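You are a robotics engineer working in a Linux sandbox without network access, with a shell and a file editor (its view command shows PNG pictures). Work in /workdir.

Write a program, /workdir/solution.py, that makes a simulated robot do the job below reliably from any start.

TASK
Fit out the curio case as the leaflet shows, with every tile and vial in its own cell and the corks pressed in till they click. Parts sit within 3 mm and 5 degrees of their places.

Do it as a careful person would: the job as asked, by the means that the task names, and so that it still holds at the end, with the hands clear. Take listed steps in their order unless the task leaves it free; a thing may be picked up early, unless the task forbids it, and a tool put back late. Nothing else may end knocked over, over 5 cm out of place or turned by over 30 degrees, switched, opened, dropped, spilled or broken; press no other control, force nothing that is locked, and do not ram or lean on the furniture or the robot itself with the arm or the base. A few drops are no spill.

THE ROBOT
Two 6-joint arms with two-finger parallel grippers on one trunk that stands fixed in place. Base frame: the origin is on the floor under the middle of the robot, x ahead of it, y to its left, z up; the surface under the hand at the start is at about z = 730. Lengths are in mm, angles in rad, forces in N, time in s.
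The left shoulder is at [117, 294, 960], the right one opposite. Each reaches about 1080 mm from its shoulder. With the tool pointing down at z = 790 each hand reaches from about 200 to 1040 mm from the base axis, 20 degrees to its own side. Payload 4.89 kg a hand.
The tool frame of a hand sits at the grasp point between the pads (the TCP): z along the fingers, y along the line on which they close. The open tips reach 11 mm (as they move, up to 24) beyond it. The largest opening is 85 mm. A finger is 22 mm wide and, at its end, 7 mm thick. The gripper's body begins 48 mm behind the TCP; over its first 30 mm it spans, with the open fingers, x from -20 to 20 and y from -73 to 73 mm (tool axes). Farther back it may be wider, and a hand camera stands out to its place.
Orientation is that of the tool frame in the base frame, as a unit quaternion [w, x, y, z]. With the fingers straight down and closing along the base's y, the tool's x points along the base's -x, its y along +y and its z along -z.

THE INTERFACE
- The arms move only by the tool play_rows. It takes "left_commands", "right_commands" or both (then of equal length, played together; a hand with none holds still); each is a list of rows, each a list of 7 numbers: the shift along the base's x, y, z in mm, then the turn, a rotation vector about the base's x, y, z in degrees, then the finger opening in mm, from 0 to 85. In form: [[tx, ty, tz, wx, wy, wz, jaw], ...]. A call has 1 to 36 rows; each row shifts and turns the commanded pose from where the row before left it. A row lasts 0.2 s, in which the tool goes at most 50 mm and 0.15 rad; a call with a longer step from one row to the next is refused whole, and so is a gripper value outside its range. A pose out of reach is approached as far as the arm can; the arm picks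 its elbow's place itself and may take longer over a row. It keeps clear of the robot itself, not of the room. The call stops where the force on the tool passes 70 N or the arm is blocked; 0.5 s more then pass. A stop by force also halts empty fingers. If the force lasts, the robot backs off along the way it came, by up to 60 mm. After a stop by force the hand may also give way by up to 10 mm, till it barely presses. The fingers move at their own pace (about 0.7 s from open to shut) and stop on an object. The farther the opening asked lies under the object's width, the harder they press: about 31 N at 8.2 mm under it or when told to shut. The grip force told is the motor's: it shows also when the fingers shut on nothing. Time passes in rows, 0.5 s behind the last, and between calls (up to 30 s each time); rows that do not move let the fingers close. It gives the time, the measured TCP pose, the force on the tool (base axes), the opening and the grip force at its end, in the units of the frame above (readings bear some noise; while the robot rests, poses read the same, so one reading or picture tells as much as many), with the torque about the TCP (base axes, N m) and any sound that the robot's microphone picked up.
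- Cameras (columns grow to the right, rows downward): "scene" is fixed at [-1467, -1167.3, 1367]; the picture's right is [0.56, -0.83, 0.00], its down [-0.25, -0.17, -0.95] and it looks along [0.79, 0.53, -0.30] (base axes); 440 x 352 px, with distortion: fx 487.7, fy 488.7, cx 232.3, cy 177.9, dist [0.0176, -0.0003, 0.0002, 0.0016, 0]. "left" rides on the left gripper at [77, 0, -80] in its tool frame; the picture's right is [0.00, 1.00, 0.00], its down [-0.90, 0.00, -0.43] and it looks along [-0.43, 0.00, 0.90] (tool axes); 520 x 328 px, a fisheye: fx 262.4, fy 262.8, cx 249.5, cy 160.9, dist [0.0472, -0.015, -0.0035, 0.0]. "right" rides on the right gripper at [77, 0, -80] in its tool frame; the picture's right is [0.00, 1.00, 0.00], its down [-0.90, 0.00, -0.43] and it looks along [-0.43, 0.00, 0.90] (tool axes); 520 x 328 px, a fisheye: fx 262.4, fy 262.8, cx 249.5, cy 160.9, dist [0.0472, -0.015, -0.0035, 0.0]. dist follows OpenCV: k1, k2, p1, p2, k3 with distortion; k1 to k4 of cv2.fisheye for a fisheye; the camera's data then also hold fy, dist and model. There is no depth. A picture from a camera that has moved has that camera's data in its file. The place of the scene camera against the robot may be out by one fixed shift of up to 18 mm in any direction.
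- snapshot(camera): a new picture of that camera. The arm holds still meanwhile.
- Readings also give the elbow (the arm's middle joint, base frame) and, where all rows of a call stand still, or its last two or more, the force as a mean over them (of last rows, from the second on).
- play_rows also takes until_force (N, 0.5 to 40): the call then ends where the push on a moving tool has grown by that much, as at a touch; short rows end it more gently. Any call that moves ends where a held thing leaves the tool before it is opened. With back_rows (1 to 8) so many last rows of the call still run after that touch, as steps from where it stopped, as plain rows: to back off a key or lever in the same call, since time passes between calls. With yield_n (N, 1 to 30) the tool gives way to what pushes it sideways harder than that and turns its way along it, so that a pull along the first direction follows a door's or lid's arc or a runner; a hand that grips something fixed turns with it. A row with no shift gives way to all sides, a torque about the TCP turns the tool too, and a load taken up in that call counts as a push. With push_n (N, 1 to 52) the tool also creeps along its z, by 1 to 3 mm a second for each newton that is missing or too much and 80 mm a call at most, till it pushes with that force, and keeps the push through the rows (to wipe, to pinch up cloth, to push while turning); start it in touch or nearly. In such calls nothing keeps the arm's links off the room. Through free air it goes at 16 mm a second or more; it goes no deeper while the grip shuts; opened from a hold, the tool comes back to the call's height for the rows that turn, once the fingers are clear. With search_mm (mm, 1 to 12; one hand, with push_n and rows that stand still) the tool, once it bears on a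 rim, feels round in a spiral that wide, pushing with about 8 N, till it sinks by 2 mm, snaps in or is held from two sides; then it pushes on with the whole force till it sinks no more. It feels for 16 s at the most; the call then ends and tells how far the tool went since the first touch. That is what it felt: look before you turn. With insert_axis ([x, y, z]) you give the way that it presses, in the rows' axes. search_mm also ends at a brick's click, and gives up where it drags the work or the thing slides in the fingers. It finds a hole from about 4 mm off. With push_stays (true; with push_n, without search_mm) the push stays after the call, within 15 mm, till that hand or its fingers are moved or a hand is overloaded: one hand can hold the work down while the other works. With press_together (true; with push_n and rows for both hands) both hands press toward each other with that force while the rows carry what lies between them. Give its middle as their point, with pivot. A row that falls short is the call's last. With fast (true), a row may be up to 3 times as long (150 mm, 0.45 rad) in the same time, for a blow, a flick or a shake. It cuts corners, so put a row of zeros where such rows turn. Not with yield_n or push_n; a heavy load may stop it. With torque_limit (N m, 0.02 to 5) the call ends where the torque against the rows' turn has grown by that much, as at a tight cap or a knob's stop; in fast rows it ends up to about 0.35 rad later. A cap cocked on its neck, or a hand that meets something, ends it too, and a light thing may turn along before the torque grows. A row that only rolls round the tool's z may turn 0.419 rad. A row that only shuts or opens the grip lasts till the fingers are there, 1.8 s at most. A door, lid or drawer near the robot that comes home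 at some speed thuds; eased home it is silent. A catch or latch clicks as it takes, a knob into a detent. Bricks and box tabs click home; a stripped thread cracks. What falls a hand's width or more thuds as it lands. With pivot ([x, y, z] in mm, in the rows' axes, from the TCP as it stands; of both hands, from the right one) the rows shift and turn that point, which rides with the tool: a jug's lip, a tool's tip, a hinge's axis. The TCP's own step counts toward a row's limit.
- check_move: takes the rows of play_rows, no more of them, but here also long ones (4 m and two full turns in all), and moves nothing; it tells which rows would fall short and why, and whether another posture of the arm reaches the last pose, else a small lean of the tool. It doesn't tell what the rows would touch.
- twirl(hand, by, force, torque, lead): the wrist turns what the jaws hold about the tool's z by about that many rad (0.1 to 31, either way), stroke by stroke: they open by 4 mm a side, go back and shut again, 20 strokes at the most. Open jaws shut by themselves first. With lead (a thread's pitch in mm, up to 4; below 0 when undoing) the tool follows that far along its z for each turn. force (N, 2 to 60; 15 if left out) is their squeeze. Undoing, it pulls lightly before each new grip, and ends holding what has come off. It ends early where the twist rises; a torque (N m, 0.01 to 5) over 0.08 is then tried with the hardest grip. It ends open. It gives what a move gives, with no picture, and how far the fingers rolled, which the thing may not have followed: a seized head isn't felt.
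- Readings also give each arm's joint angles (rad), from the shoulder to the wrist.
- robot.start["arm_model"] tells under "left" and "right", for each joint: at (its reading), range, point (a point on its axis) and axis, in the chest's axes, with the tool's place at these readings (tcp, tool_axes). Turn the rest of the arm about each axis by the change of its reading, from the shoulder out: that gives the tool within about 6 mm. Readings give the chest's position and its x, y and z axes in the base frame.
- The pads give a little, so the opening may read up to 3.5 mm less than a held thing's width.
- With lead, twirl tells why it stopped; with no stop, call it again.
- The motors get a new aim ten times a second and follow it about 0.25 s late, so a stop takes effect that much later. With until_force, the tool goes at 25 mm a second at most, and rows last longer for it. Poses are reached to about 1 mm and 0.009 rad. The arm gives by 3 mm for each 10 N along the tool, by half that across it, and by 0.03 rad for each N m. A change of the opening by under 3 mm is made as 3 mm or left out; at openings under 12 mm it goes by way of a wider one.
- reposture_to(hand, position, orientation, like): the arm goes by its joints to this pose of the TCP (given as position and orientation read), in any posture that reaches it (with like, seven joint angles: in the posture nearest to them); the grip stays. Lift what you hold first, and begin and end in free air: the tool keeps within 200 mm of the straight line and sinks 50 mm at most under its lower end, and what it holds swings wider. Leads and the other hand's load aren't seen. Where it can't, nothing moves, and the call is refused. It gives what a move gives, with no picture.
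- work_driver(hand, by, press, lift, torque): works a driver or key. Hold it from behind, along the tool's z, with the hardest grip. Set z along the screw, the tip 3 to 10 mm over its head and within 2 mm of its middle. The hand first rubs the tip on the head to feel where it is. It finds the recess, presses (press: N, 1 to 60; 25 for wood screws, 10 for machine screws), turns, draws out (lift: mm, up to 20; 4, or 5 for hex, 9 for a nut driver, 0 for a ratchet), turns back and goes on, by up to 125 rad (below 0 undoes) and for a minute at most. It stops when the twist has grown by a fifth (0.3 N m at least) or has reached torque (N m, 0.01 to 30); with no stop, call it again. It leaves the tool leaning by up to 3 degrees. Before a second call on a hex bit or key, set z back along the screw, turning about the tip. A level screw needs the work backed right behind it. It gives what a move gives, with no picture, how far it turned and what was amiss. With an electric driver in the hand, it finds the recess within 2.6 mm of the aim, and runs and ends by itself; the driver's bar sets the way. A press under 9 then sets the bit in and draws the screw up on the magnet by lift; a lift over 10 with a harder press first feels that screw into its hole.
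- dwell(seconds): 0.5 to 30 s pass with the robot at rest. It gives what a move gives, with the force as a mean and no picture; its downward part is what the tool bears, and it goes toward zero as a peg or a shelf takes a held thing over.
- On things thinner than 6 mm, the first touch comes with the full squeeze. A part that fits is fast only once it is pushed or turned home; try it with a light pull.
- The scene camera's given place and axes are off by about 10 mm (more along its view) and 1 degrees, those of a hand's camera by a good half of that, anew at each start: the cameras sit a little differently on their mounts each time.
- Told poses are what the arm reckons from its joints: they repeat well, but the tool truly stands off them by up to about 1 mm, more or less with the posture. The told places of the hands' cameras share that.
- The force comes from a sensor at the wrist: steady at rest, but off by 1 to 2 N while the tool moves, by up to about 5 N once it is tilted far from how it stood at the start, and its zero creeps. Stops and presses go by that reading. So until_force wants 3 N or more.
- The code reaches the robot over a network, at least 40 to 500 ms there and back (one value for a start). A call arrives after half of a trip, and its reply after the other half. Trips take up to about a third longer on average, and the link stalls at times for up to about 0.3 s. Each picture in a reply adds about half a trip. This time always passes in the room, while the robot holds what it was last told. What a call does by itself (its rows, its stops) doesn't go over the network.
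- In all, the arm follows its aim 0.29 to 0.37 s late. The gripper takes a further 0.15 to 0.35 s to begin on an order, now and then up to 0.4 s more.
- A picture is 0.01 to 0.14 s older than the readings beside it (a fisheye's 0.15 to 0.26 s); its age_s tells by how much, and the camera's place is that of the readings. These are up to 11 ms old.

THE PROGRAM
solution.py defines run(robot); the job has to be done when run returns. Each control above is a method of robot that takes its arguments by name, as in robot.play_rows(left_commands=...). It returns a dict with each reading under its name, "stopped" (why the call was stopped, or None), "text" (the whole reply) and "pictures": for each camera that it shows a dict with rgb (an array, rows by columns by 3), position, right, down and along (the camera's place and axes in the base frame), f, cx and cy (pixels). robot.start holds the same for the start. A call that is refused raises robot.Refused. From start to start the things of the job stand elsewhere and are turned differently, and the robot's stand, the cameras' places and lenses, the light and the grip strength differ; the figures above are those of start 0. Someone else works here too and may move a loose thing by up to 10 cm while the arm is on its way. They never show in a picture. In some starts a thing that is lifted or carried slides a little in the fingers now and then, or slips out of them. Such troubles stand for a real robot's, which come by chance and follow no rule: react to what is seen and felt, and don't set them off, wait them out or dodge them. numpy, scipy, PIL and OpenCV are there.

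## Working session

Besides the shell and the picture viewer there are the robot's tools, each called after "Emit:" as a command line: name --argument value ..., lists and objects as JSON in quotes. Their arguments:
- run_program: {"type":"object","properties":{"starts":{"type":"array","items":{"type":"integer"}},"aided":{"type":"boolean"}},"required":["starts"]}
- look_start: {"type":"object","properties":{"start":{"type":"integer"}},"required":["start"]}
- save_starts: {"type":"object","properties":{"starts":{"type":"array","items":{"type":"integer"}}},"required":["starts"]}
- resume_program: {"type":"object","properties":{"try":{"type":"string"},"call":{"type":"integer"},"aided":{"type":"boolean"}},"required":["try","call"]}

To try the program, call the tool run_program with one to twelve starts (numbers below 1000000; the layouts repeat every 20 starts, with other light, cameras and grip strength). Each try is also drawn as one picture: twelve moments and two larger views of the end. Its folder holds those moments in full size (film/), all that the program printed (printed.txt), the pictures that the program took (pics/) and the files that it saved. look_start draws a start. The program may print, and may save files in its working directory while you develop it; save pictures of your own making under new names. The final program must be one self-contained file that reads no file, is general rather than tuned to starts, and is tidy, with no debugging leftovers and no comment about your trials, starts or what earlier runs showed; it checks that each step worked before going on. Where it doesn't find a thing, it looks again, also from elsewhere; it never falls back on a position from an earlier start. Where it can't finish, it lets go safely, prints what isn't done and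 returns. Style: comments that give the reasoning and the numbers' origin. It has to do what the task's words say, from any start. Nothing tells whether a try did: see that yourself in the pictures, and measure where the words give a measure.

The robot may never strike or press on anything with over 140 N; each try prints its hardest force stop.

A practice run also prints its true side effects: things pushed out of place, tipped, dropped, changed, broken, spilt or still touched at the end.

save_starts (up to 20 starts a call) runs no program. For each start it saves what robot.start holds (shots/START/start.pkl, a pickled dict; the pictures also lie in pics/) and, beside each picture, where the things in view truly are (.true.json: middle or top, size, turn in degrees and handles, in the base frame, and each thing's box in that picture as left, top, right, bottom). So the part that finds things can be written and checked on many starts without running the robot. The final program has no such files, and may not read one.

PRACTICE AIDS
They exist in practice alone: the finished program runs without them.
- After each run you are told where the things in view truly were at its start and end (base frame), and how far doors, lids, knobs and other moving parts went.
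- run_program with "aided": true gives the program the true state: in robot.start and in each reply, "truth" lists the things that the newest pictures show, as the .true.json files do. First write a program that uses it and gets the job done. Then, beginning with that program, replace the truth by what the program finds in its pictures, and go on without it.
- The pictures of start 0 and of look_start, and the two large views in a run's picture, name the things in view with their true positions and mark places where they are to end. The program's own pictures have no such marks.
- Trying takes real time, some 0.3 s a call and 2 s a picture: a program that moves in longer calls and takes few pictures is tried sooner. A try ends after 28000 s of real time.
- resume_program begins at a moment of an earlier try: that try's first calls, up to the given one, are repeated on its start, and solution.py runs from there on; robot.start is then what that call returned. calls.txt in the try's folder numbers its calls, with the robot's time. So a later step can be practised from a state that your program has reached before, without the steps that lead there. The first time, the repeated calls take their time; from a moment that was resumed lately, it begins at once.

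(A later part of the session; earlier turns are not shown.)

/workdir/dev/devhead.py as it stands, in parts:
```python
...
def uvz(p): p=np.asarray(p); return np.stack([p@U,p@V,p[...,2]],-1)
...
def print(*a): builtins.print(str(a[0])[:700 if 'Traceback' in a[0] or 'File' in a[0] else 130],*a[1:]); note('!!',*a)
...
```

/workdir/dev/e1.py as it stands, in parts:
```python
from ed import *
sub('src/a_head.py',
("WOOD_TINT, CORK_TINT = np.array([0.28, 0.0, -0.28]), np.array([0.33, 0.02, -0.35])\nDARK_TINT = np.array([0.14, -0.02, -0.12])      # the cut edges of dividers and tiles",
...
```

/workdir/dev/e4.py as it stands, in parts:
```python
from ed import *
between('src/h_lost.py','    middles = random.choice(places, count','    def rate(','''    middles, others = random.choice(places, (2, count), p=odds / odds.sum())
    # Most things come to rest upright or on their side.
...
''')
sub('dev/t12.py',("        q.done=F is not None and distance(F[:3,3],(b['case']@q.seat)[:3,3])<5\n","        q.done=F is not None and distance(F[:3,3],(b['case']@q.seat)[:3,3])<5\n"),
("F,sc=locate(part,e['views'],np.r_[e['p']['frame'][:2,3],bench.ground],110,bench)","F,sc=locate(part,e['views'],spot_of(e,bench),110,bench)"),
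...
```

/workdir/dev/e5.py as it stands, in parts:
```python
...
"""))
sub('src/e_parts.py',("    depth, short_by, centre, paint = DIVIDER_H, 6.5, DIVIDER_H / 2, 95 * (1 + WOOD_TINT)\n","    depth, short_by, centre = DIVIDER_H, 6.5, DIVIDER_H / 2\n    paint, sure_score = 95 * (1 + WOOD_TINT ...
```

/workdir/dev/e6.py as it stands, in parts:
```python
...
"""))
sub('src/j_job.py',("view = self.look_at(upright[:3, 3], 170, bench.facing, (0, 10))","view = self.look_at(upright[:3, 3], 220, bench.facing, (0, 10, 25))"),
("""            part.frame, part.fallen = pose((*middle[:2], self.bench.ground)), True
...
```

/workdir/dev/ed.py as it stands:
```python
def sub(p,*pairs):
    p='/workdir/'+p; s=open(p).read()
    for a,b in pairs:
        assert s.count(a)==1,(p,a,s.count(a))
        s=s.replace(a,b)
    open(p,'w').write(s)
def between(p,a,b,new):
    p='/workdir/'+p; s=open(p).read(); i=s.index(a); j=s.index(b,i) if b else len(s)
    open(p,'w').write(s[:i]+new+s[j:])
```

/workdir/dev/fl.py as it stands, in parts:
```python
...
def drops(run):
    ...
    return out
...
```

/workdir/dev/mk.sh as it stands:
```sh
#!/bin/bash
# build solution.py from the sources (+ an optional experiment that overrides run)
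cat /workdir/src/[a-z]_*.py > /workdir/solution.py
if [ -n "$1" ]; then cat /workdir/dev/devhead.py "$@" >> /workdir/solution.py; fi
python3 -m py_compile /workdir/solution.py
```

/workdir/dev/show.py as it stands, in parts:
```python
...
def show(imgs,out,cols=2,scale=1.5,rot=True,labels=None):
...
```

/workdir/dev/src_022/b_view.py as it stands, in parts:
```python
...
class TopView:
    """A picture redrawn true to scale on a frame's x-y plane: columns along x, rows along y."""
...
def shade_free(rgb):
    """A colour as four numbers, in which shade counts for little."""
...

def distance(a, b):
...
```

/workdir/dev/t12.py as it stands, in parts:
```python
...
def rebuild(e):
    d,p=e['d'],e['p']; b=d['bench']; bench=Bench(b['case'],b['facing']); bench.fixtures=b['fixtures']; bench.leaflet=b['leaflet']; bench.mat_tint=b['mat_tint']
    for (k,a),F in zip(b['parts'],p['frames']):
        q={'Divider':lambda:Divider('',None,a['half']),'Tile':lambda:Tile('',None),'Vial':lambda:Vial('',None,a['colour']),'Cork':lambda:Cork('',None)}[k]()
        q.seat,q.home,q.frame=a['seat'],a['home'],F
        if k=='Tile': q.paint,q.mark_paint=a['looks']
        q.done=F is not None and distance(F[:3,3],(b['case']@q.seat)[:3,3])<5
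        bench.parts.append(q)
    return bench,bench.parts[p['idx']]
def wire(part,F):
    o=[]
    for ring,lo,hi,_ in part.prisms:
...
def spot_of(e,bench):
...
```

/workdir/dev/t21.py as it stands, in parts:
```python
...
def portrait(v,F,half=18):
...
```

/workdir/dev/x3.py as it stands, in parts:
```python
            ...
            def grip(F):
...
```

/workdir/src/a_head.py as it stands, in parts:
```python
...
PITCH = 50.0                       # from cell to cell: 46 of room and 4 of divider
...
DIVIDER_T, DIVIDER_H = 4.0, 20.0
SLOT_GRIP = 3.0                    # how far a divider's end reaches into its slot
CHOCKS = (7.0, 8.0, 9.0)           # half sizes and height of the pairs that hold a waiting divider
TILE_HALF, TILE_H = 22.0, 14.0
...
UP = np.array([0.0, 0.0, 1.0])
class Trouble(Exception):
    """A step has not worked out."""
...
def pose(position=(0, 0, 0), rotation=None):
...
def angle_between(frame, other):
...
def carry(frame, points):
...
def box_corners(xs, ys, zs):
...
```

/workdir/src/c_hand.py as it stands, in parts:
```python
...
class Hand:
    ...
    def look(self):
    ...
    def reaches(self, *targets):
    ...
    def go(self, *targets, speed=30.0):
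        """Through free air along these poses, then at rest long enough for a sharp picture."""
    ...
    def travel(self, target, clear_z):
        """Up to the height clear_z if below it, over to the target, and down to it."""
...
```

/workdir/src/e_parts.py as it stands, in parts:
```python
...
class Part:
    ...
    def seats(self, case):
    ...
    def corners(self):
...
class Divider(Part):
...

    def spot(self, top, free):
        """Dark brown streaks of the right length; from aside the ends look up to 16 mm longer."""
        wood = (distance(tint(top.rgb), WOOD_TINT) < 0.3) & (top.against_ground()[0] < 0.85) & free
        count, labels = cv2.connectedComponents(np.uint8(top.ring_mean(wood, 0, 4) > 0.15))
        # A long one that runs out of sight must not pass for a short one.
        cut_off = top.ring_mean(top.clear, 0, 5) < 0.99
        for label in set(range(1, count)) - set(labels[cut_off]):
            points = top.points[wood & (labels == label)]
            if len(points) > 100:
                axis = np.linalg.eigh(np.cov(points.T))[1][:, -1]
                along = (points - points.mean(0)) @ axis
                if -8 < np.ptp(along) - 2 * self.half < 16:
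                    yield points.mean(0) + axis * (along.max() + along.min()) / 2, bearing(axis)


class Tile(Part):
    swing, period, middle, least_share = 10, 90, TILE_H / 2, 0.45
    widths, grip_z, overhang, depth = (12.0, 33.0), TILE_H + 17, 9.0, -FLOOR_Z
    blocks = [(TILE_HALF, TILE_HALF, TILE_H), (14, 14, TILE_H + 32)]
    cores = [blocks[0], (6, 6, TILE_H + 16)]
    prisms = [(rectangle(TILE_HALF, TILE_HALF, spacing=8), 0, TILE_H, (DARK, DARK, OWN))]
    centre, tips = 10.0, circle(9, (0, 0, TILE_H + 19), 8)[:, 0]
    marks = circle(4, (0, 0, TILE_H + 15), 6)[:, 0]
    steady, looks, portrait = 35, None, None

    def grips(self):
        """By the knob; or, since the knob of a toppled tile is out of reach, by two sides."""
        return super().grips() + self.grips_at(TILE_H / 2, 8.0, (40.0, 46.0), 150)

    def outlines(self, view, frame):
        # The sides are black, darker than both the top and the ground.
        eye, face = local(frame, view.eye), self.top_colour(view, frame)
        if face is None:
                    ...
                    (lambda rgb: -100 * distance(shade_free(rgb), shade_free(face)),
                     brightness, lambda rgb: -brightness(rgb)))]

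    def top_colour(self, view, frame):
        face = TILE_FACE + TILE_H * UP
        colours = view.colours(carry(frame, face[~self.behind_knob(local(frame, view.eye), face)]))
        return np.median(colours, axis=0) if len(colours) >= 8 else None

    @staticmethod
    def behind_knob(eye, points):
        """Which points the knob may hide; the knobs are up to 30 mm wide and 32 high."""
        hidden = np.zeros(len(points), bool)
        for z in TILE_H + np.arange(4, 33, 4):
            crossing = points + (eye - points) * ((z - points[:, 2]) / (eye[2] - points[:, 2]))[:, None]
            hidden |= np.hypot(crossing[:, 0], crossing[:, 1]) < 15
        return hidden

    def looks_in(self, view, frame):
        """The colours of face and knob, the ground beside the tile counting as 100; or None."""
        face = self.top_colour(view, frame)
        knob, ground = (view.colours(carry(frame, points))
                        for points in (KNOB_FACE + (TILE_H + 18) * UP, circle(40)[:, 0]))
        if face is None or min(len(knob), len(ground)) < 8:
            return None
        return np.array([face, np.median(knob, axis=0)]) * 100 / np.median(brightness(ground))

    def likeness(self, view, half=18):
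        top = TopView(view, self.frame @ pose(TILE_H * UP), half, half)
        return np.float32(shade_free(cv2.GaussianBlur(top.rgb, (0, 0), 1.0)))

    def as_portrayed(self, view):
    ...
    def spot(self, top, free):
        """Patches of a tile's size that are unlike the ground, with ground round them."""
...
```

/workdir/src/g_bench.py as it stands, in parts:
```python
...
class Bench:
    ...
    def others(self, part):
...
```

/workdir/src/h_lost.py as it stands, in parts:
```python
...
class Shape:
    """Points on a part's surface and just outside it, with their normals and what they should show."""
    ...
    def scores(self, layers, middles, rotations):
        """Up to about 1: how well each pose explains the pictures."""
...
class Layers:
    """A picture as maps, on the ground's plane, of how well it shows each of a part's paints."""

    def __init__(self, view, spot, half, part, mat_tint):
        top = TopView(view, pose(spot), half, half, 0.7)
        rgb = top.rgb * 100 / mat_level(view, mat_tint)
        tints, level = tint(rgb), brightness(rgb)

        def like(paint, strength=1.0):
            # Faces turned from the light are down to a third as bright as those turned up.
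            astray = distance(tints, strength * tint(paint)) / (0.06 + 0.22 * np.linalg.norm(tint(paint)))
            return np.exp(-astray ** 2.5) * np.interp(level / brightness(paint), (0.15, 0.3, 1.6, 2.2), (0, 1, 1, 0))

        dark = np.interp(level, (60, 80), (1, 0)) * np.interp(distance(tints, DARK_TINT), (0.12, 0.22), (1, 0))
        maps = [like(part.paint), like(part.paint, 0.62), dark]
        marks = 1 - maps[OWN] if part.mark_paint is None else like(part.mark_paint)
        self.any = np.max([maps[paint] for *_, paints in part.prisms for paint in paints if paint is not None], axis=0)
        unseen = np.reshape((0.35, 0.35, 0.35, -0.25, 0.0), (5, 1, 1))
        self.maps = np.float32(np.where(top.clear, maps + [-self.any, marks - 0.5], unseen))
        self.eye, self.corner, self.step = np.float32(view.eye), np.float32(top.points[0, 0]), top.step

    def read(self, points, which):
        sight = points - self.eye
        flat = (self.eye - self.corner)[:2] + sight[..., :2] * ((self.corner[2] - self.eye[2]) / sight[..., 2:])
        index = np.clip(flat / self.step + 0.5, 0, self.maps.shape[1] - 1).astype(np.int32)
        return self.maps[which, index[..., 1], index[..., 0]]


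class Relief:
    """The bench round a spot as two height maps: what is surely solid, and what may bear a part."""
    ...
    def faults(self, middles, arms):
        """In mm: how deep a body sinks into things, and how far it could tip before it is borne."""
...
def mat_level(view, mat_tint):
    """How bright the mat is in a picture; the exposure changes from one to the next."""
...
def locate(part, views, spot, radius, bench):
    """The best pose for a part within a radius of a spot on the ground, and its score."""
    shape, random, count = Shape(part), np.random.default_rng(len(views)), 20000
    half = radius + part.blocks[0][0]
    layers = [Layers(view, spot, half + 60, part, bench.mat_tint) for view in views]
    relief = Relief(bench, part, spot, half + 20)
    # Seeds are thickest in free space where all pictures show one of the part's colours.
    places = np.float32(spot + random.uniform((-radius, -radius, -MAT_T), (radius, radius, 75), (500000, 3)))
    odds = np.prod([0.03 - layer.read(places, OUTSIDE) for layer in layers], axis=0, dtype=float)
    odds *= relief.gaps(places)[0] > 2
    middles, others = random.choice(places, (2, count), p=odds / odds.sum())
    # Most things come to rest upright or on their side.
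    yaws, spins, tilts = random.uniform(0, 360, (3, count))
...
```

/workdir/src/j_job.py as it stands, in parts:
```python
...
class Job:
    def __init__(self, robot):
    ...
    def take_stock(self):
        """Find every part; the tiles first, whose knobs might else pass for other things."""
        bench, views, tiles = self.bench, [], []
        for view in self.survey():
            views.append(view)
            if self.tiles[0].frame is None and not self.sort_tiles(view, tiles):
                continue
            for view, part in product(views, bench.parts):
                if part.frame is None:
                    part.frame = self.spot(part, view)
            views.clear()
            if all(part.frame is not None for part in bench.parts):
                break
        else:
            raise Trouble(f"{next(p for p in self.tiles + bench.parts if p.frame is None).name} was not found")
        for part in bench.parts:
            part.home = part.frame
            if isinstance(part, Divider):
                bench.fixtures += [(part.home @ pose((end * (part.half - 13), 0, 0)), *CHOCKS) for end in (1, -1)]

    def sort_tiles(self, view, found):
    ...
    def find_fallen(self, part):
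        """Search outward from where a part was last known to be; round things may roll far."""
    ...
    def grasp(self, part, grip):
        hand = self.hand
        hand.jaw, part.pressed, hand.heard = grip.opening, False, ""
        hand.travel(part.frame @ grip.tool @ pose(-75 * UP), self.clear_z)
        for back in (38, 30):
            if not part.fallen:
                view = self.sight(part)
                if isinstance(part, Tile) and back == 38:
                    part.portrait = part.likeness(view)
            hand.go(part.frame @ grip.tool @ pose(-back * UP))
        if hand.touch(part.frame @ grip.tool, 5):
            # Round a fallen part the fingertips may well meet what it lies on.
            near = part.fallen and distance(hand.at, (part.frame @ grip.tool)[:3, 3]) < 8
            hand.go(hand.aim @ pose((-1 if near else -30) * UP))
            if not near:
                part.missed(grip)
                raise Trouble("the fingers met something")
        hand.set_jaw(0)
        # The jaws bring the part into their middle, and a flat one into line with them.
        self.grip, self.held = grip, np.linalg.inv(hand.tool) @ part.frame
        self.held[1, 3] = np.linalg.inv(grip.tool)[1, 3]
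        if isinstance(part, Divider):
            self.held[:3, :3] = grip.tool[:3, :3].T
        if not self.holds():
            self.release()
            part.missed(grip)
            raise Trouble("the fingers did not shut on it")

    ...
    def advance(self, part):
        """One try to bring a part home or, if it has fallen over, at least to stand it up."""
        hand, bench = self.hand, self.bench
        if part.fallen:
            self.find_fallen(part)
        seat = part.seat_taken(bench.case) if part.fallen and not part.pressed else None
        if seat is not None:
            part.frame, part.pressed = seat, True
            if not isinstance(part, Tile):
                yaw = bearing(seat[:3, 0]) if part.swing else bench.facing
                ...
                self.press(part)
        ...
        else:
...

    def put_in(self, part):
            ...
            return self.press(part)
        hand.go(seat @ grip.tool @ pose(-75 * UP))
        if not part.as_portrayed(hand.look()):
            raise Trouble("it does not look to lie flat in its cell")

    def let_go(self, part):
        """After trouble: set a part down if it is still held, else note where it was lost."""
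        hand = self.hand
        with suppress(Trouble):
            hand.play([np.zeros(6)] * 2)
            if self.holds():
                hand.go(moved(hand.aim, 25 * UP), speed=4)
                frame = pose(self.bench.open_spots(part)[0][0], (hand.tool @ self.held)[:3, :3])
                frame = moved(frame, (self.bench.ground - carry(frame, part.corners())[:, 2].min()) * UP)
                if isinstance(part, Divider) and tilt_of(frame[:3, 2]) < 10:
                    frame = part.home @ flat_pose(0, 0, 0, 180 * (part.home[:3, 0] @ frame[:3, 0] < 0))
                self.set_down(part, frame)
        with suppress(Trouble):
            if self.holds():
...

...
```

View /workdir/pics/v.png

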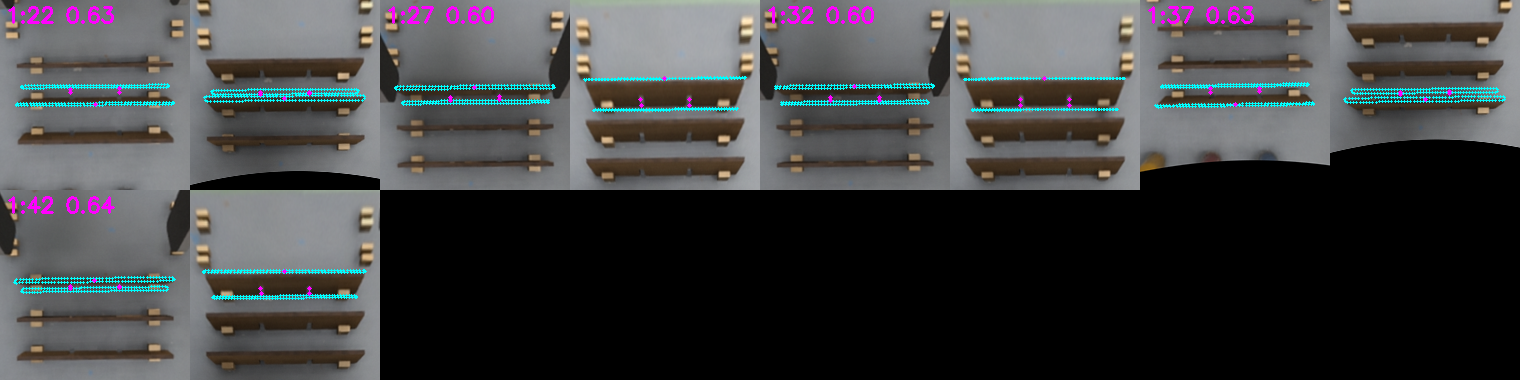

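```bash
cd /workdir/dev; python3 - <<'E'
from ed import *
sub('src/a_head.py',
("CHOCKS = (7.0, 8.0, 9.0)           # half sizes and height of the pairs that hold a waiting divider",
 "CHOCK = (7.0, 2.75, 9.0)           # half sizes and height of the four that hold a waiting divider"))
sub('src/j_job.py',
("""                bench.fixtures += [(part.home @ pose((end * (part.half - 13), 0, 0)), *CHOCKS) for end in (1, -1)]
""","""                middles = box_corners((1, -1), (1, -1), (0,)) * (part.half - 13, DIVIDER_T / 2 + 0.5 + CHOCK[1], 0)
                bench.fixtures += [(part.home @ pose(middle), *CHOCK) for middle in middles]
"""))
sub('src/h_lost.py',
("""    def __init__(self, view, spot, half, part, mat_tint):
        top = TopView(view, pose(spot), half, half, 0.7)
        rgb = top.rgb * 100 / mat_level(view, mat_tint)
""","""    def __init__(self, view, spot, half, part, bench):
        top = TopView(view, pose(spot), half, half, 0.7)
        self.eye, self.corner, self.step = np.float32(view.eye), np.float32(top.points[0, 0]), top.step
        # What the part's twins cover tells nothing about it.
        clear = np.uint8(top.clear)
        for twin in bench.others(part):
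            if twin.paint is part.paint:
                cv2.fillConvexPoly(clear, cv2.convexHull(self.index(carry(twin.frame, twin.corners()))), 0)
        clear = cv2.erode(clear, np.ones((3, 3)))
        rgb = top.rgb * 100 / mat_level(view, bench.mat_tint)
"""),
("""np.where(top.clear, maps + [-self.any, marks - 0.5], unseen))
        self.eye, self.corner, self.step = np.float32(view.eye), np.float32(top.points[0, 0]), top.step

    def read(self, points, which):
""","""np.where(clear, maps + [-self.any, marks - 0.5], unseen))

    def index(self, points):
"""),
("""        index = np.clip(flat / self.step + 0.5, 0, self.maps.shape[1] - 1).astype(np.int32)
        return self.maps[which""","""        return (flat / self.step + 0.5).astype(np.int32)

    def read(self, points, which):
        index = np.clip(self.index(points), 0, self.maps.shape[1] - 1)
        return self.maps[which"""),
("part, bench.mat_tint) for view in views]","part, bench) for view in views]"))
sub('dev/t12.py',
("""        bench.parts.append(q)
""","""        bench.parts.append(q)
    old=[f for f in bench.fixtures if f[1:]==(7.0,8.0,9.0)]
    bench.fixtures=[f for f in bench.fixtures if f[1:]!=(7.0,8.0,9.0)]+[(f[0]@pose((0,s*5.25,0)),*CHOCK) for f in old for s in (1,-1)]
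"""))
E
OMP_NUM_THREADS=1 python3 t12.py 026_start11:22 026_start11:27 026_start11:32 026_start11:37 026_start11:42 D
```

```text
1:22 D sc 0.73 z -1 tilt 1 6.6s
1:27 D sc 0.61 z 2 tilt 19 6.8s
1:32 D sc 0.59 z 6 tilt 40 6.5s
1:37 D sc 0.73 z -0 tilt 1 6.5s
1:42 D sc 0.65 z 4 tilt 24 6.6s
1:24 D sc 0.75 z -1 tilt 2 true 0 err [-1.  0. -1.] 6.1s
1:31 D sc 0.73 z 16 tilt 75 true 79 err [-1.  2.  0.] 6.6s
1:38 D sc 0.52 z 16 tilt 72 true 80 err [-2.  1.  0.] 6.7s
6:20 D sc 0.70 z 16 tilt 10 true 9 err [ 0.  1. -2.] 8.6s
7:21 D sc 0.62 z 17 tilt 86 8.7s
```

View /workdir/pics/v.png

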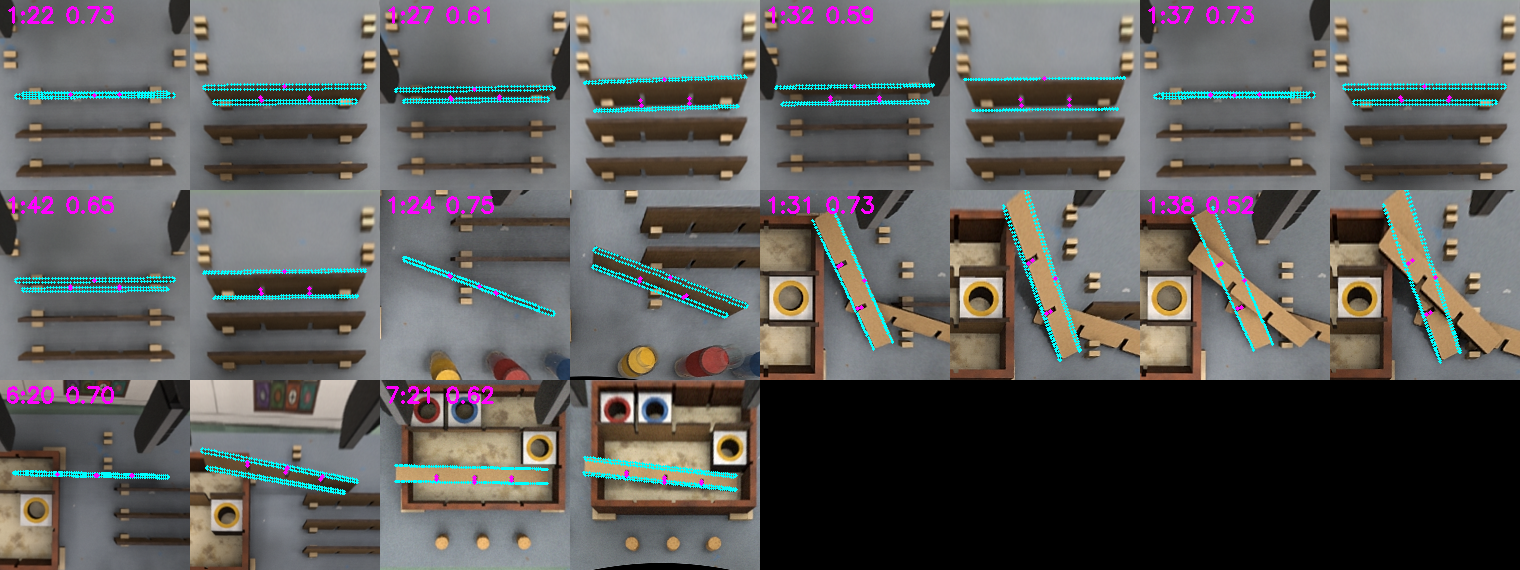

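```bash
cd /workdir/dev; cat > t25.py <<'E'
from t12 import *
for i in (22,27,32,37,42):
    e=[e for e in drops('026_start11') if e['i']==i][0]; bench,part=rebuild(e); spot=spot_of(e,bench)
    shape=Shape(part); half=110+76
    layers=[Layers(v,spot,half+60,part,bench) for v in e['views']]; relief=Relief(bench,part,spot,half+20)
    F=part.home; m=np.float32([carry(F,shape.middle)]); R=np.float32([F[:3,:3]])
    print(i,uvz(spot),len(layers),[round(float(shape.scores([l],m,R)[0]),2) for l in layers],shape.scores(layers,m,R),relief.faults(m,shape.solid@R.transpose(0,2,1)))
    if i==32: show([l.maps[0]*255 for l in layers]+[l.maps[2]*255 for l in layers],'/workdir/pics/v.png',cols=5,scale=.44,rot=False)
E
OMP_NUM_THREADS=1 python3 t25.py
```

```text
22 [ 23.55 835.79 741.01] 5 [0.72, 0.67, 0.62, 0.71, 0.59] [0.66] [0.]
27 [ 22.04 766.98 741.2 ] 5 [0.57, 0.69, 0.47, 0.49, 0.31] [0.51] [0.]
32 [ 23.26 768.79 741.21] 5 [0.54, 0.62, 0.41, 0.44, 0.36] [0.47] [0.]
37 [ 23.76 830.06 741.21] 5 [0.74, 0.59, 0.64, 0.8, 0.61] [0.68] [0.]
42 [ 24.54 805.5  740.72] 5 [0.69, 0.65, 0.44, 0.69, 0.33] [0.56] [0.]
```

```bash
cd /workdir/dev; python3 - <<'E'
from ed import *
between('src/e_parts.py',"    def likeness(self","    def spot(self, top, free):\n        \"\"\"Patches",'''    @staticmethod
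    def likeness(view, frame, half=18):
        """The edges of knob and face from above; their shades change once the walls shadow them."""
        top = TopView(view, frame @ pose(TILE_H * UP), half, half)
        slopes = np.gradient(shade_free(cv2.GaussianBlur(top.rgb, (0, 0), 1.2)), axis=(0, 1))
        return np.float32(np.square(slopes).sum((0, 3)) ** 0.25)

    def as_portrayed(self, view, frame):
        """Whether, seen from the same place as its portrait was, face and knob are where they were.
        An edge left on a wall would tilt it by 25 degrees and shift the knob by 10 mm or more."""
        match = cv2.matchTemplate(self.likeness(view, frame, 28), self.portrait, cv2.TM_CCOEFF_NORMED)
        shift = np.subtract(np.unravel_index(match.argmax(), match.shape), 10)
        return match.max() > 0.5 and np.abs(shift).max() <= 4

''')
sub('src/e_parts.py',("    steady, looks, portrait = 35, None, None\n","    steady, looks = 35, None\n    portrait = viewpoint = None        # its last picture on the mat, and the tool's pose to it then\n"))
sub('src/j_job.py',
("""                    part.portrait = part.likeness(view)
""","""                    part.portrait = part.likeness(view, part.frame)
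                    part.viewpoint = np.linalg.inv(part.frame) @ hand.aim
"""),
("""        hand.go(seat @ grip.tool @ pose(-75 * UP))
        if not part.as_portrayed(hand.look()):
            raise Trouble("it does not look to lie flat in its cell")
""","""        hand.go(seat @ grip.tool @ pose(-75 * UP))
        if not part.as_portrayed(hand.look(), seat):
            raise Trouble("it does not look to lie flat in its cell")

    def lies_in_cell(self, tile):
        \"\"\"Whether a tile that was lost over its cell has dropped right into it. The walls would
        then hide its sides, by which a search knows it.\"\"\"
        seat = min(tile.seats(self.bench.case), key=lambda seat: angle_between(seat, tile.frame))
        if tile.portrait is None or distance(seat[:2, 3], tile.frame[:2, 3]) > PITCH \\
                or not self.hand.reaches(seat @ tile.viewpoint):
            return False
        self.hand.jaw = 60.0
        self.hand.travel(seat @ tile.viewpoint, self.clear_z)
        found = tile.as_portrayed(self.hand.look(), seat)
        tile.frame = seat if found else tile.frame
        return found
"""),
("""        if part.fallen:
            self.find_fallen(part)
        seat = part.seat_taken""","""        if part.fallen and not (isinstance(part, Tile) and self.lies_in_cell(part)):
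            self.find_fallen(part)
        seat = part.seat_taken"""))
E
grep -n "def advance" -A24 ../src/j_job.py
```

```text
402:    def advance(self, part):
403-        """One try to bring a part home or, if it has fallen over, at least to stand it up."""
404-        hand, bench = self.hand, self.bench
405-        if part.fallen and not (isinstance(part, Tile) and self.lies_in_cell(part)):
406-            self.find_fallen(part)
407-        seat = part.seat_taken(bench.case) if part.fallen and not part.pressed else None
408-        if seat is not None:
409-            part.frame, part.pressed = seat, True
410-            if not isinstance(part, Tile):
411-                yaw = bearing(seat[:3, 0]) if part.swing else bench.facing
412-                hand.travel(pose((*seat[:2, 3], self.clear_z), tool_axes(bench.facing + wrap(yaw - bench.facing, 180))), self.clear_z)
413-                self.press(part)
414-        elif part.fallen and not isinstance(part, Divider):
415-            grip, goal = self.choose_grip(part, partial(self.rest_goals, spots=bench.open_spots(part)))
416-            self.grasp(part, grip)
417-            return self.set_down(part, goal)
418-        else:
419-            self.put_in(part)
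420-        part.fallen, part.done = False, True
421-
422-    def put_in(self, part):
423-        hand = self.hand
424-        if not part.swing:
425-            part.frame = flat_pose(*part.frame[:3, 3], self.bench.facing)
426-        grip, goal = self.choose_grip(part, self.seat_goals)
```

```bash
cd /workdir/dev; python3 - <<'E'
from ed import *
between('src/j_job.py',"        hand.go(seat @ grip.tool @ pose(-75 * UP))\n","    def let_go",'''        if not self.lies_in_cell(part):
            raise Trouble("it does not look to lie flat in its cell")

    def lies_in_cell(self, tile):
        """Whether a tile that was let go or lost over its cell lies in it. The walls then hide its
        sides, by which a search would know it; so it is compared with its portrait."""
        seat = min(tile.seats(self.bench.case), key=lambda seat: angle_between(seat, tile.frame))
        if tile.portrait is None or distance(seat[:2, 3], tile.frame[:2, 3]) > PITCH \\
                or not self.hand.reaches(seat @ tile.viewpoint):
            return False
        self.hand.travel(seat @ tile.viewpoint, self.clear_z - 25)
        if not tile.as_portrayed(self.hand.look(), seat):
            return False
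        tile.frame = seat
        return True

''')
sub('src/j_job.py',("""    def put_in(self, part):
        hand = self.hand
""","""    def put_in(self, part):
"""))
E
./mk.sh x0.py
```

```text
(no output)
```

Emit:
run_program --starts '[16,17,18,19,20,21]'

```text
start 16: the program ran to its end; ended at 1245 s after 585 calls; force stops 0; side effects: none; picture: runs/027_start16/film.png
truly, at the start (base frame, mm): short divider middle [554.0, -521.0, 751.0], turned -135.0 degrees; short divider middle [580.0, -547.0, 751.0], turned -135.0 degrees; short divider middle [606.0, -573.0, 751.0], turned -135.0 degrees; long divider middle [632.0, -599.0, 751.0], turned -135.0 degrees; long divider middle [659.0, -626.0, 751.0], turned -135.0 degrees; cream reel tile middle [940.0, -56.0, 762.0], turned -128.0 degrees; red die tile middle [948.0, -290.0, 758.0], turned -133.0 degrees; black cog tile middle [884.0, -113.0, 758.0], turned -138.0 degrees; blue knob tile middle [1001.0, -116.0, 762.0], turned -130.0 degrees; yellow marble tile middle [827.0, -169.0, 762.0], turned -135.0 degrees; purple thimble tile middle [944.0, -173.0, 760.0], turned -140.0 degrees; green acorn tile middle [1061.0, -176.0, 764.0], turned -132.0 degrees; orange compass tile middle [888.0, -229.0, 757.0], turned -137.0 degrees; teal bead tile middle [1004.0, -233.0, 761.0], turned -129.0 degrees; red pigment vial middle [523.0, -452.0, 767.0], turned -135.0 degrees; blue pigment vial middle [481.0, -495.0, 767.0], turned -135.0 degrees
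truly, at the end (base frame, mm): short divider middle [736.0, -402.0, 755.0], turned 135.0 degrees; short divider middle [771.0, -367.0, 755.0], turned 135.0 degrees; short divider middle [807.0, -331.0, 755.0], turned 135.0 degrees; long divider middle [753.0, -349.0, 755.0], turned -135.0 degrees; long divider middle [789.0, -384.0, 755.0], turned -135.0 degrees; cream reel tile middle [789.0, -420.0, 766.0], turned -135.0 degrees; red die tile middle [753.0, -455.0, 762.0], turned -134.0 degrees; black cog tile middle [824.0, -314.0, 762.0], turned -135.0 degrees; blue knob tile middle [789.0, -348.0, 766.0], turned -135.0 degrees; yellow marble tile middle [753.0, -384.0, 766.0], turned -135.0 degrees; purple thimble tile middle [789.0, -278.0, 764.0], turned -135.0 degrees; green acorn tile middle [752.0, -316.0, 776.0], turned -135.0 degrees; orange compass tile middle [718.0, -349.0, 761.0], turned -136.0 degrees; teal bead tile middle [684.0, -384.0, 765.0], turned -135.0 degrees; red pigment vial middle [859.0, -348.0, 771.0], turned -134.0 degrees; blue pigment vial middle [825.0, -384.0, 771.0], turned -135.0 degrees
the tile for row 3, column 2: it did not go into its cell
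the tile for row 3, column 2: it was not where it had been seen
the tile for row 3, column 1: it was not where it had been seen
The case is fitted out.

start 17: the program ran to its end; ended at 1888 s after 852 calls; force stops 0; side effects: none; picture: runs/027_start17/film.png
truly, at the start (base frame, mm): short divider middle [554.0, -521.0, 751.0], turned -135.0 degrees; short divider middle [580.0, -547.0, 751.0], turned -135.0 degrees; short divider middle [606.0, -573.0, 751.0], turned -135.0 degrees; long divider middle [632.0, -599.0, 751.0], turned -135.0 degrees; long divider middle [659.0, -626.0, 751.0], turned -135.0 degrees; cream reel tile middle [940.0, -56.0, 762.0], turned -128.0 degrees; red die tile middle [948.0, -290.0, 758.0], turned -133.0 degrees; black cog tile middle [884.0, -113.0, 758.0], turned -138.0 degrees; blue knob tile middle [1001.0, -116.0, 762.0], turned -130.0 degrees; yellow marble tile middle [827.0, -169.0, 762.0], turned -135.0 degrees; purple thimble tile middle [944.0, -173.0, 760.0], turned -140.0 degrees; green acorn tile middle [1061.0, -176.0, 764.0], turned -132.0 degrees; orange compass tile middle [888.0, -229.0, 757.0], turned -137.0 degrees; teal bead tile middle [1004.0, -233.0, 761.0], turned -129.0 degrees; red pigment vial middle [523.0, -452.0, 767.0], turned -135.0 degrees; blue pigment vial middle [481.0, -495.0, 767.0], turned -135.0 degrees
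truly, at the end (base frame, mm): short divider middle [771.0, -366.0, 755.0], turned 135.0 degrees; short divider middle [806.0, -331.0, 755.0], turned 135.0 degrees; short divider middle [736.0, -402.0, 755.0], turned 135.0 degrees; long divider middle [789.0, -384.0, 755.0], turned -135.0 degrees; long divider middle [753.0, -349.0, 755.0], turned -135.0 degrees; cream reel tile middle [790.0, -420.0, 766.0], turned -135.0 degrees; red die tile middle [753.0, -455.0, 762.0], turned -135.0 degrees; black cog tile middle [824.0, -314.0, 762.0], turned -135.0 degrees; blue knob tile middle [789.0, -349.0, 766.0], turned -135.0 degrees; yellow marble tile middle [754.0, -384.0, 766.0], turned -135.0 degrees; purple thimble tile middle [789.0, -278.0, 764.0], turned -135.0 degrees; green acorn tile middle [754.0, -313.0, 768.0], turned -135.0 degrees; orange compass tile middle [719.0, -349.0, 761.0], turned -135.0 degrees; teal bead tile middle [682.0, -384.0, 765.0], turned -135.0 degrees; red pigment vial middle [860.0, -349.0, 771.0], turned -135.0 degrees; blue pigment vial middle [825.0, -384.0, 771.0], turned -135.0 degrees
a long divider: it slipped out of the fingers
the cork for row 1, column 2: it slipped out of the fingers
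the cork for row 1, column 2: the fingers met something
the cork for row 1, column 2: the fingers met something
the cork for row 1, column 2: the fingers met something
the cork for row 1, column 2: it slipped out of the fingers
The case is fitted out.

start 18: the program ran to its end; ended at 1240 s after 546 calls; force stops 0; side effects: none; picture: runs/027_start18/film.png
truly, at the start (base frame, mm): short divider middle [554.0, -521.0, 751.0], turned -135.0 degrees; short divider middle [580.0, -547.0, 751.0], turned -135.0 degrees; short divider middle [606.0, -573.0, 751.0], turned -135.0 degrees; long divider middle [632.0, -599.0, 751.0], turned -135.0 degrees; long divider middle [659.0, -626.0, 751.0], turned -135.0 degrees; cream reel tile middle [940.0, -56.0, 762.0], turned -128.0 degrees; red die tile middle [948.0, -290.0, 758.0], turned -133.0 degrees; black cog tile middle [884.0, -113.0, 758.0], turned -138.0 degrees; blue knob tile middle [1001.0, -116.0, 762.0], turned -130.0 degrees; yellow marble tile middle [827.0, -169.0, 762.0], turned -135.0 degrees; purple thimble tile middle [944.0, -173.0, 760.0], turned -140.0 degrees; green acorn tile middle [1061.0, -176.0, 764.0], turned -132.0 degrees; orange compass tile middle [888.0, -229.0, 757.0], turned -137.0 degrees; teal bead tile middle [1004.0, -233.0, 761.0], turned -129.0 degrees; red pigment vial middle [523.0, -452.0, 767.0], turned -135.0 degrees; blue pigment vial middle [481.0, -495.0, 767.0], turned -135.0 degrees
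truly, at the end (base frame, mm): short divider middle [771.0, -367.0, 755.0], turned 135.0 degrees; short divider middle [806.0, -332.0, 755.0], turned 135.0 degrees; short divider middle [736.0, -402.0, 755.0], turned 135.0 degrees; long divider middle [789.0, -385.0, 755.0], turned -135.0 degrees; long divider middle [753.0, -350.0, 755.0], turned -135.0 degrees; cream reel tile middle [789.0, -421.0, 766.0], turned -135.0 degrees; red die tile middle [754.0, -456.0, 762.0], turned -135.0 degrees; black cog tile middle [824.0, -314.0, 762.0], turned -135.0 degrees; blue knob tile middle [789.0, -350.0, 766.0], turned -135.0 degrees; yellow marble tile middle [754.0, -385.0, 766.0], turned -134.0 degrees; purple thimble tile middle [789.0, -278.0, 764.0], turned -134.0 degrees; green acorn tile middle [753.0, -314.0, 768.0], turned -132.0 degrees; orange compass tile middle [718.0, -350.0, 761.0], turned -134.0 degrees; teal bead tile middle [683.0, -386.0, 765.0], turned -135.0 degrees; red pigment vial middle [860.0, -349.0, 771.0], turned -135.0 degrees; blue pigment vial middle [825.0, -385.0, 771.0], turned -135.0 degrees
the tile for row 1, column 3: it was not where it had been seen
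the tile for row 3, column 4: it slipped out of the fingers
The case is fitted out.

start 19: the program ran to its end; ended at 1200 s after 491 calls; force stops 0; side effects: none; picture: runs/027_start19/film.png
truly, at the start (base frame, mm): short divider middle [554.0, -521.0, 751.0], turned -135.0 degrees; short divider middle [580.0, -547.0, 751.0], turned -135.0 degrees; short divider middle [606.0, -573.0, 751.0], turned -135.0 degrees; long divider middle [632.0, -599.0, 751.0], turned -135.0 degrees; long divider middle [659.0, -626.0, 751.0], turned -135.0 degrees; cream reel tile middle [940.0, -56.0, 762.0], turned -128.0 degrees; red die tile middle [948.0, -290.0, 758.0], turned -133.0 degrees; black cog tile middle [884.0, -113.0, 758.0], turned -138.0 degrees; blue knob tile middle [1001.0, -116.0, 762.0], turned -130.0 degrees; yellow marble tile middle [827.0, -169.0, 762.0], turned -135.0 degrees; purple thimble tile middle [944.0, -173.0, 760.0], turned -140.0 degrees; green acorn tile middle [1061.0, -176.0, 764.0], turned -132.0 degrees; orange compass tile middle [888.0, -229.0, 757.0], turned -137.0 degrees; teal bead tile middle [1004.0, -233.0, 761.0], turned -129.0 degrees; red pigment vial middle [523.0, -452.0, 767.0], turned -135.0 degrees; blue pigment vial middle [481.0, -495.0, 767.0], turned -135.0 degrees
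truly, at the end (base frame, mm): short divider middle [554.0, -521.0, 751.0], turned -135.0 degrees; short divider middle [580.0, -547.0, 751.0], turned -135.0 degrees; short divider middle [606.0, -573.0, 751.0], turned -135.0 degrees; long divider middle [631.0, -578.0, 747.0], turned -135.0 degrees; long divider middle [659.0, -626.0, 751.0], turned -135.0 degrees; cream reel tile middle [940.0, -56.0, 762.0], turned -128.0 degrees; red die tile middle [948.0, -290.0, 758.0], turned -133.0 degrees; black cog tile middle [884.0, -113.0, 758.0], turned -138.0 degrees; blue knob tile middle [1001.0, -116.0, 762.0], turned -130.0 degrees; yellow marble tile middle [827.0, -169.0, 762.0], turned -135.0 degrees; purple thimble tile middle [944.0, -173.0, 760.0], turned -140.0 degrees; green acorn tile middle [1061.0, -176.0, 764.0], turned -132.0 degrees; orange compass tile middle [888.0, -229.0, 757.0], turned -137.0 degrees; teal bead tile middle [1004.0, -233.0, 761.0], turned -129.0 degrees; red pigment vial middle [523.0, -452.0, 767.0], turned -135.0 degrees; blue pigment vial middle [481.0, -495.0, 767.0], turned -135.0 degrees
a long divider: its end did not meet the wall
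a long divider: the fingers did not shut on it
a long divider: the fingers met something
a long divider: the fingers met something
a long divider: the fingers met something
a long divider: the fingers met something
a long divider: the fingers met something
a long divider: the fingers met something
a long divider: there is no way to get at it
a long divider: the fingers met something
a long divider: the fingers met something
a long divider: the fingers met something
a long divider: the fingers met something
a long divider: the fingers met something
a long divider: the fingers met something
a long divider: there is no way to get at it
Stopped: a long divider could not be put in. Not done: a long divider, a long divider, a short divider, a short divider, a short d

start 20: the program ran to its end; ended at 1115 s after 493 calls; force stops 0; side effects: none; picture: runs/027_start20/film.png
truly, at the start (base frame, mm): short divider middle [554.0, -521.0, 751.0], turned -135.0 degrees; short divider middle [580.0, -547.0, 751.0], turned -135.0 degrees; short divider middle [606.0, -573.0, 751.0], turned -135.0 degrees; long divider middle [632.0, -599.0, 751.0], turned -135.0 degrees; long divider middle [659.0, -626.0, 751.0], turned -135.0 degrees; cream reel tile middle [940.0, -56.0, 762.0], turned -128.0 degrees; red die tile middle [948.0, -290.0, 758.0], turned -133.0 degrees; black cog tile middle [884.0, -113.0, 758.0], turned -138.0 degrees; blue knob tile middle [1001.0, -116.0, 762.0], turned -130.0 degrees; yellow marble tile middle [827.0, -169.0, 762.0], turned -135.0 degrees; purple thimble tile middle [944.0, -173.0, 760.0], turned -140.0 degrees; green acorn tile middle [1061.0, -176.0, 764.0], turned -132.0 degrees; orange compass tile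 middle [888.0, -229.0, 757.0], turned -137.0 degrees; teal bead tile middle [1004.0, -233.0, 761.0], turned -129.0 degrees; red pigment vial middle [523.0, -452.0, 767.0], turned -135.0 degrees; blue pigment vial middle [481.0, -495.0, 767.0], turned -135.0 degrees
truly, at the end (base frame, mm): short divider middle [771.0, -367.0, 755.0], turned 135.0 degrees; short divider middle [735.0, -403.0, 755.0], turned 135.0 degrees; short divider middle [806.0, -331.0, 755.0], turned 135.0 degrees; long divider middle [788.0, -385.0, 755.0], turned -135.0 degrees; long divider middle [753.0, -350.0, 755.0], turned -135.0 degrees; cream reel tile middle [788.0, -420.0, 766.0], turned -134.0 degrees; red die tile middle [753.0, -455.0, 762.0], turned -135.0 degrees; black cog tile middle [824.0, -314.0, 762.0], turned -135.0 degrees; blue knob tile middle [788.0, -350.0, 766.0], turned -135.0 degrees; yellow marble tile middle [753.0, -385.0, 766.0], turned -135.0 degrees; purple thimble tile middle [788.0, -279.0, 764.0], turned -135.0 degrees; green acorn tile middle [753.0, -314.0, 768.0], turned -136.0 degrees; orange compass tile middle [718.0, -349.0, 761.0], turned -134.0 degrees; teal bead tile middle [683.0, -385.0, 765.0], turned -135.0 degrees; red pigment vial middle [859.0, -350.0, 771.0], turned -135.0 degrees; blue pigment vial middle [824.0, -385.0, 771.0], turned -135.0 degrees
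The case is fitted out.

start 21: the program ran to its end; ended at 1167 s after 529 calls; force stops 0; side effects: none; picture: runs/027_start21/film.png
truly, at the start (base frame, mm): short divider middle [554.0, -521.0, 751.0], turned -135.0 degrees; short divider middle [580.0, -547.0, 751.0], turned -135.0 degrees; short divider middle [606.0, -573.0, 751.0], turned -135.0 degrees; long divider middle [632.0, -599.0, 751.0], turned -135.0 degrees; long divider middle [659.0, -626.0, 751.0], turned -135.0 degrees; cream reel tile middle [940.0, -56.0, 762.0], turned -128.0 degrees; red die tile middle [948.0, -290.0, 758.0], turned -133.0 degrees; black cog tile middle [884.0, -113.0, 758.0], turned -138.0 degrees; blue knob tile middle [1001.0, -116.0, 762.0], turned -130.0 degrees; yellow marble tile middle [827.0, -169.0, 762.0], turned -135.0 degrees; purple thimble tile middle [944.0, -173.0, 760.0], turned -140.0 degrees; green acorn tile middle [1061.0, -176.0, 764.0], turned -132.0 degrees; orange compass tile middle [888.0, -229.0, 757.0], turned -137.0 degrees; teal bead tile middle [1004.0, -233.0, 761.0], turned -129.0 degrees; red pigment vial middle [523.0, -452.0, 767.0], turned -135.0 degrees; blue pigment vial middle [481.0, -495.0, 767.0], turned -135.0 degrees
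truly, at the end (base frame, mm): short divider middle [736.0, -403.0, 755.0], turned 135.0 degrees; short divider middle [771.0, -367.0, 755.0], turned 135.0 degrees; short divider middle [806.0, -332.0, 755.0], turned 135.0 degrees; long divider middle [789.0, -385.0, 755.0], turned -135.0 degrees; long divider middle [754.0, -350.0, 755.0], turned -135.0 degrees; cream reel tile middle [789.0, -421.0, 766.0], turned -135.0 degrees; red die tile middle [754.0, -456.0, 762.0], turned -135.0 degrees; black cog tile middle [824.0, -315.0, 762.0], turned -135.0 degrees; blue knob tile middle [788.0, -350.0, 766.0], turned -135.0 degrees; yellow marble tile middle [753.0, -385.0, 766.0], turned -134.0 degrees; purple thimble tile middle [789.0, -279.0, 764.0], turned -134.0 degrees; green acorn tile middle [754.0, -314.0, 768.0], turned -135.0 degrees; orange compass tile middle [718.0, -350.0, 761.0], turned -135.0 degrees; teal bead tile middle [683.0, -386.0, 765.0], turned -135.0 degrees; red pigment vial middle [860.0, -349.0, 771.0], turned -135.0 degrees; blue pigment vial middle [825.0, -384.0, 771.0], turned -135.0 degrees
a long divider: it slipped out of the fingers
The case is fitted out.
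```

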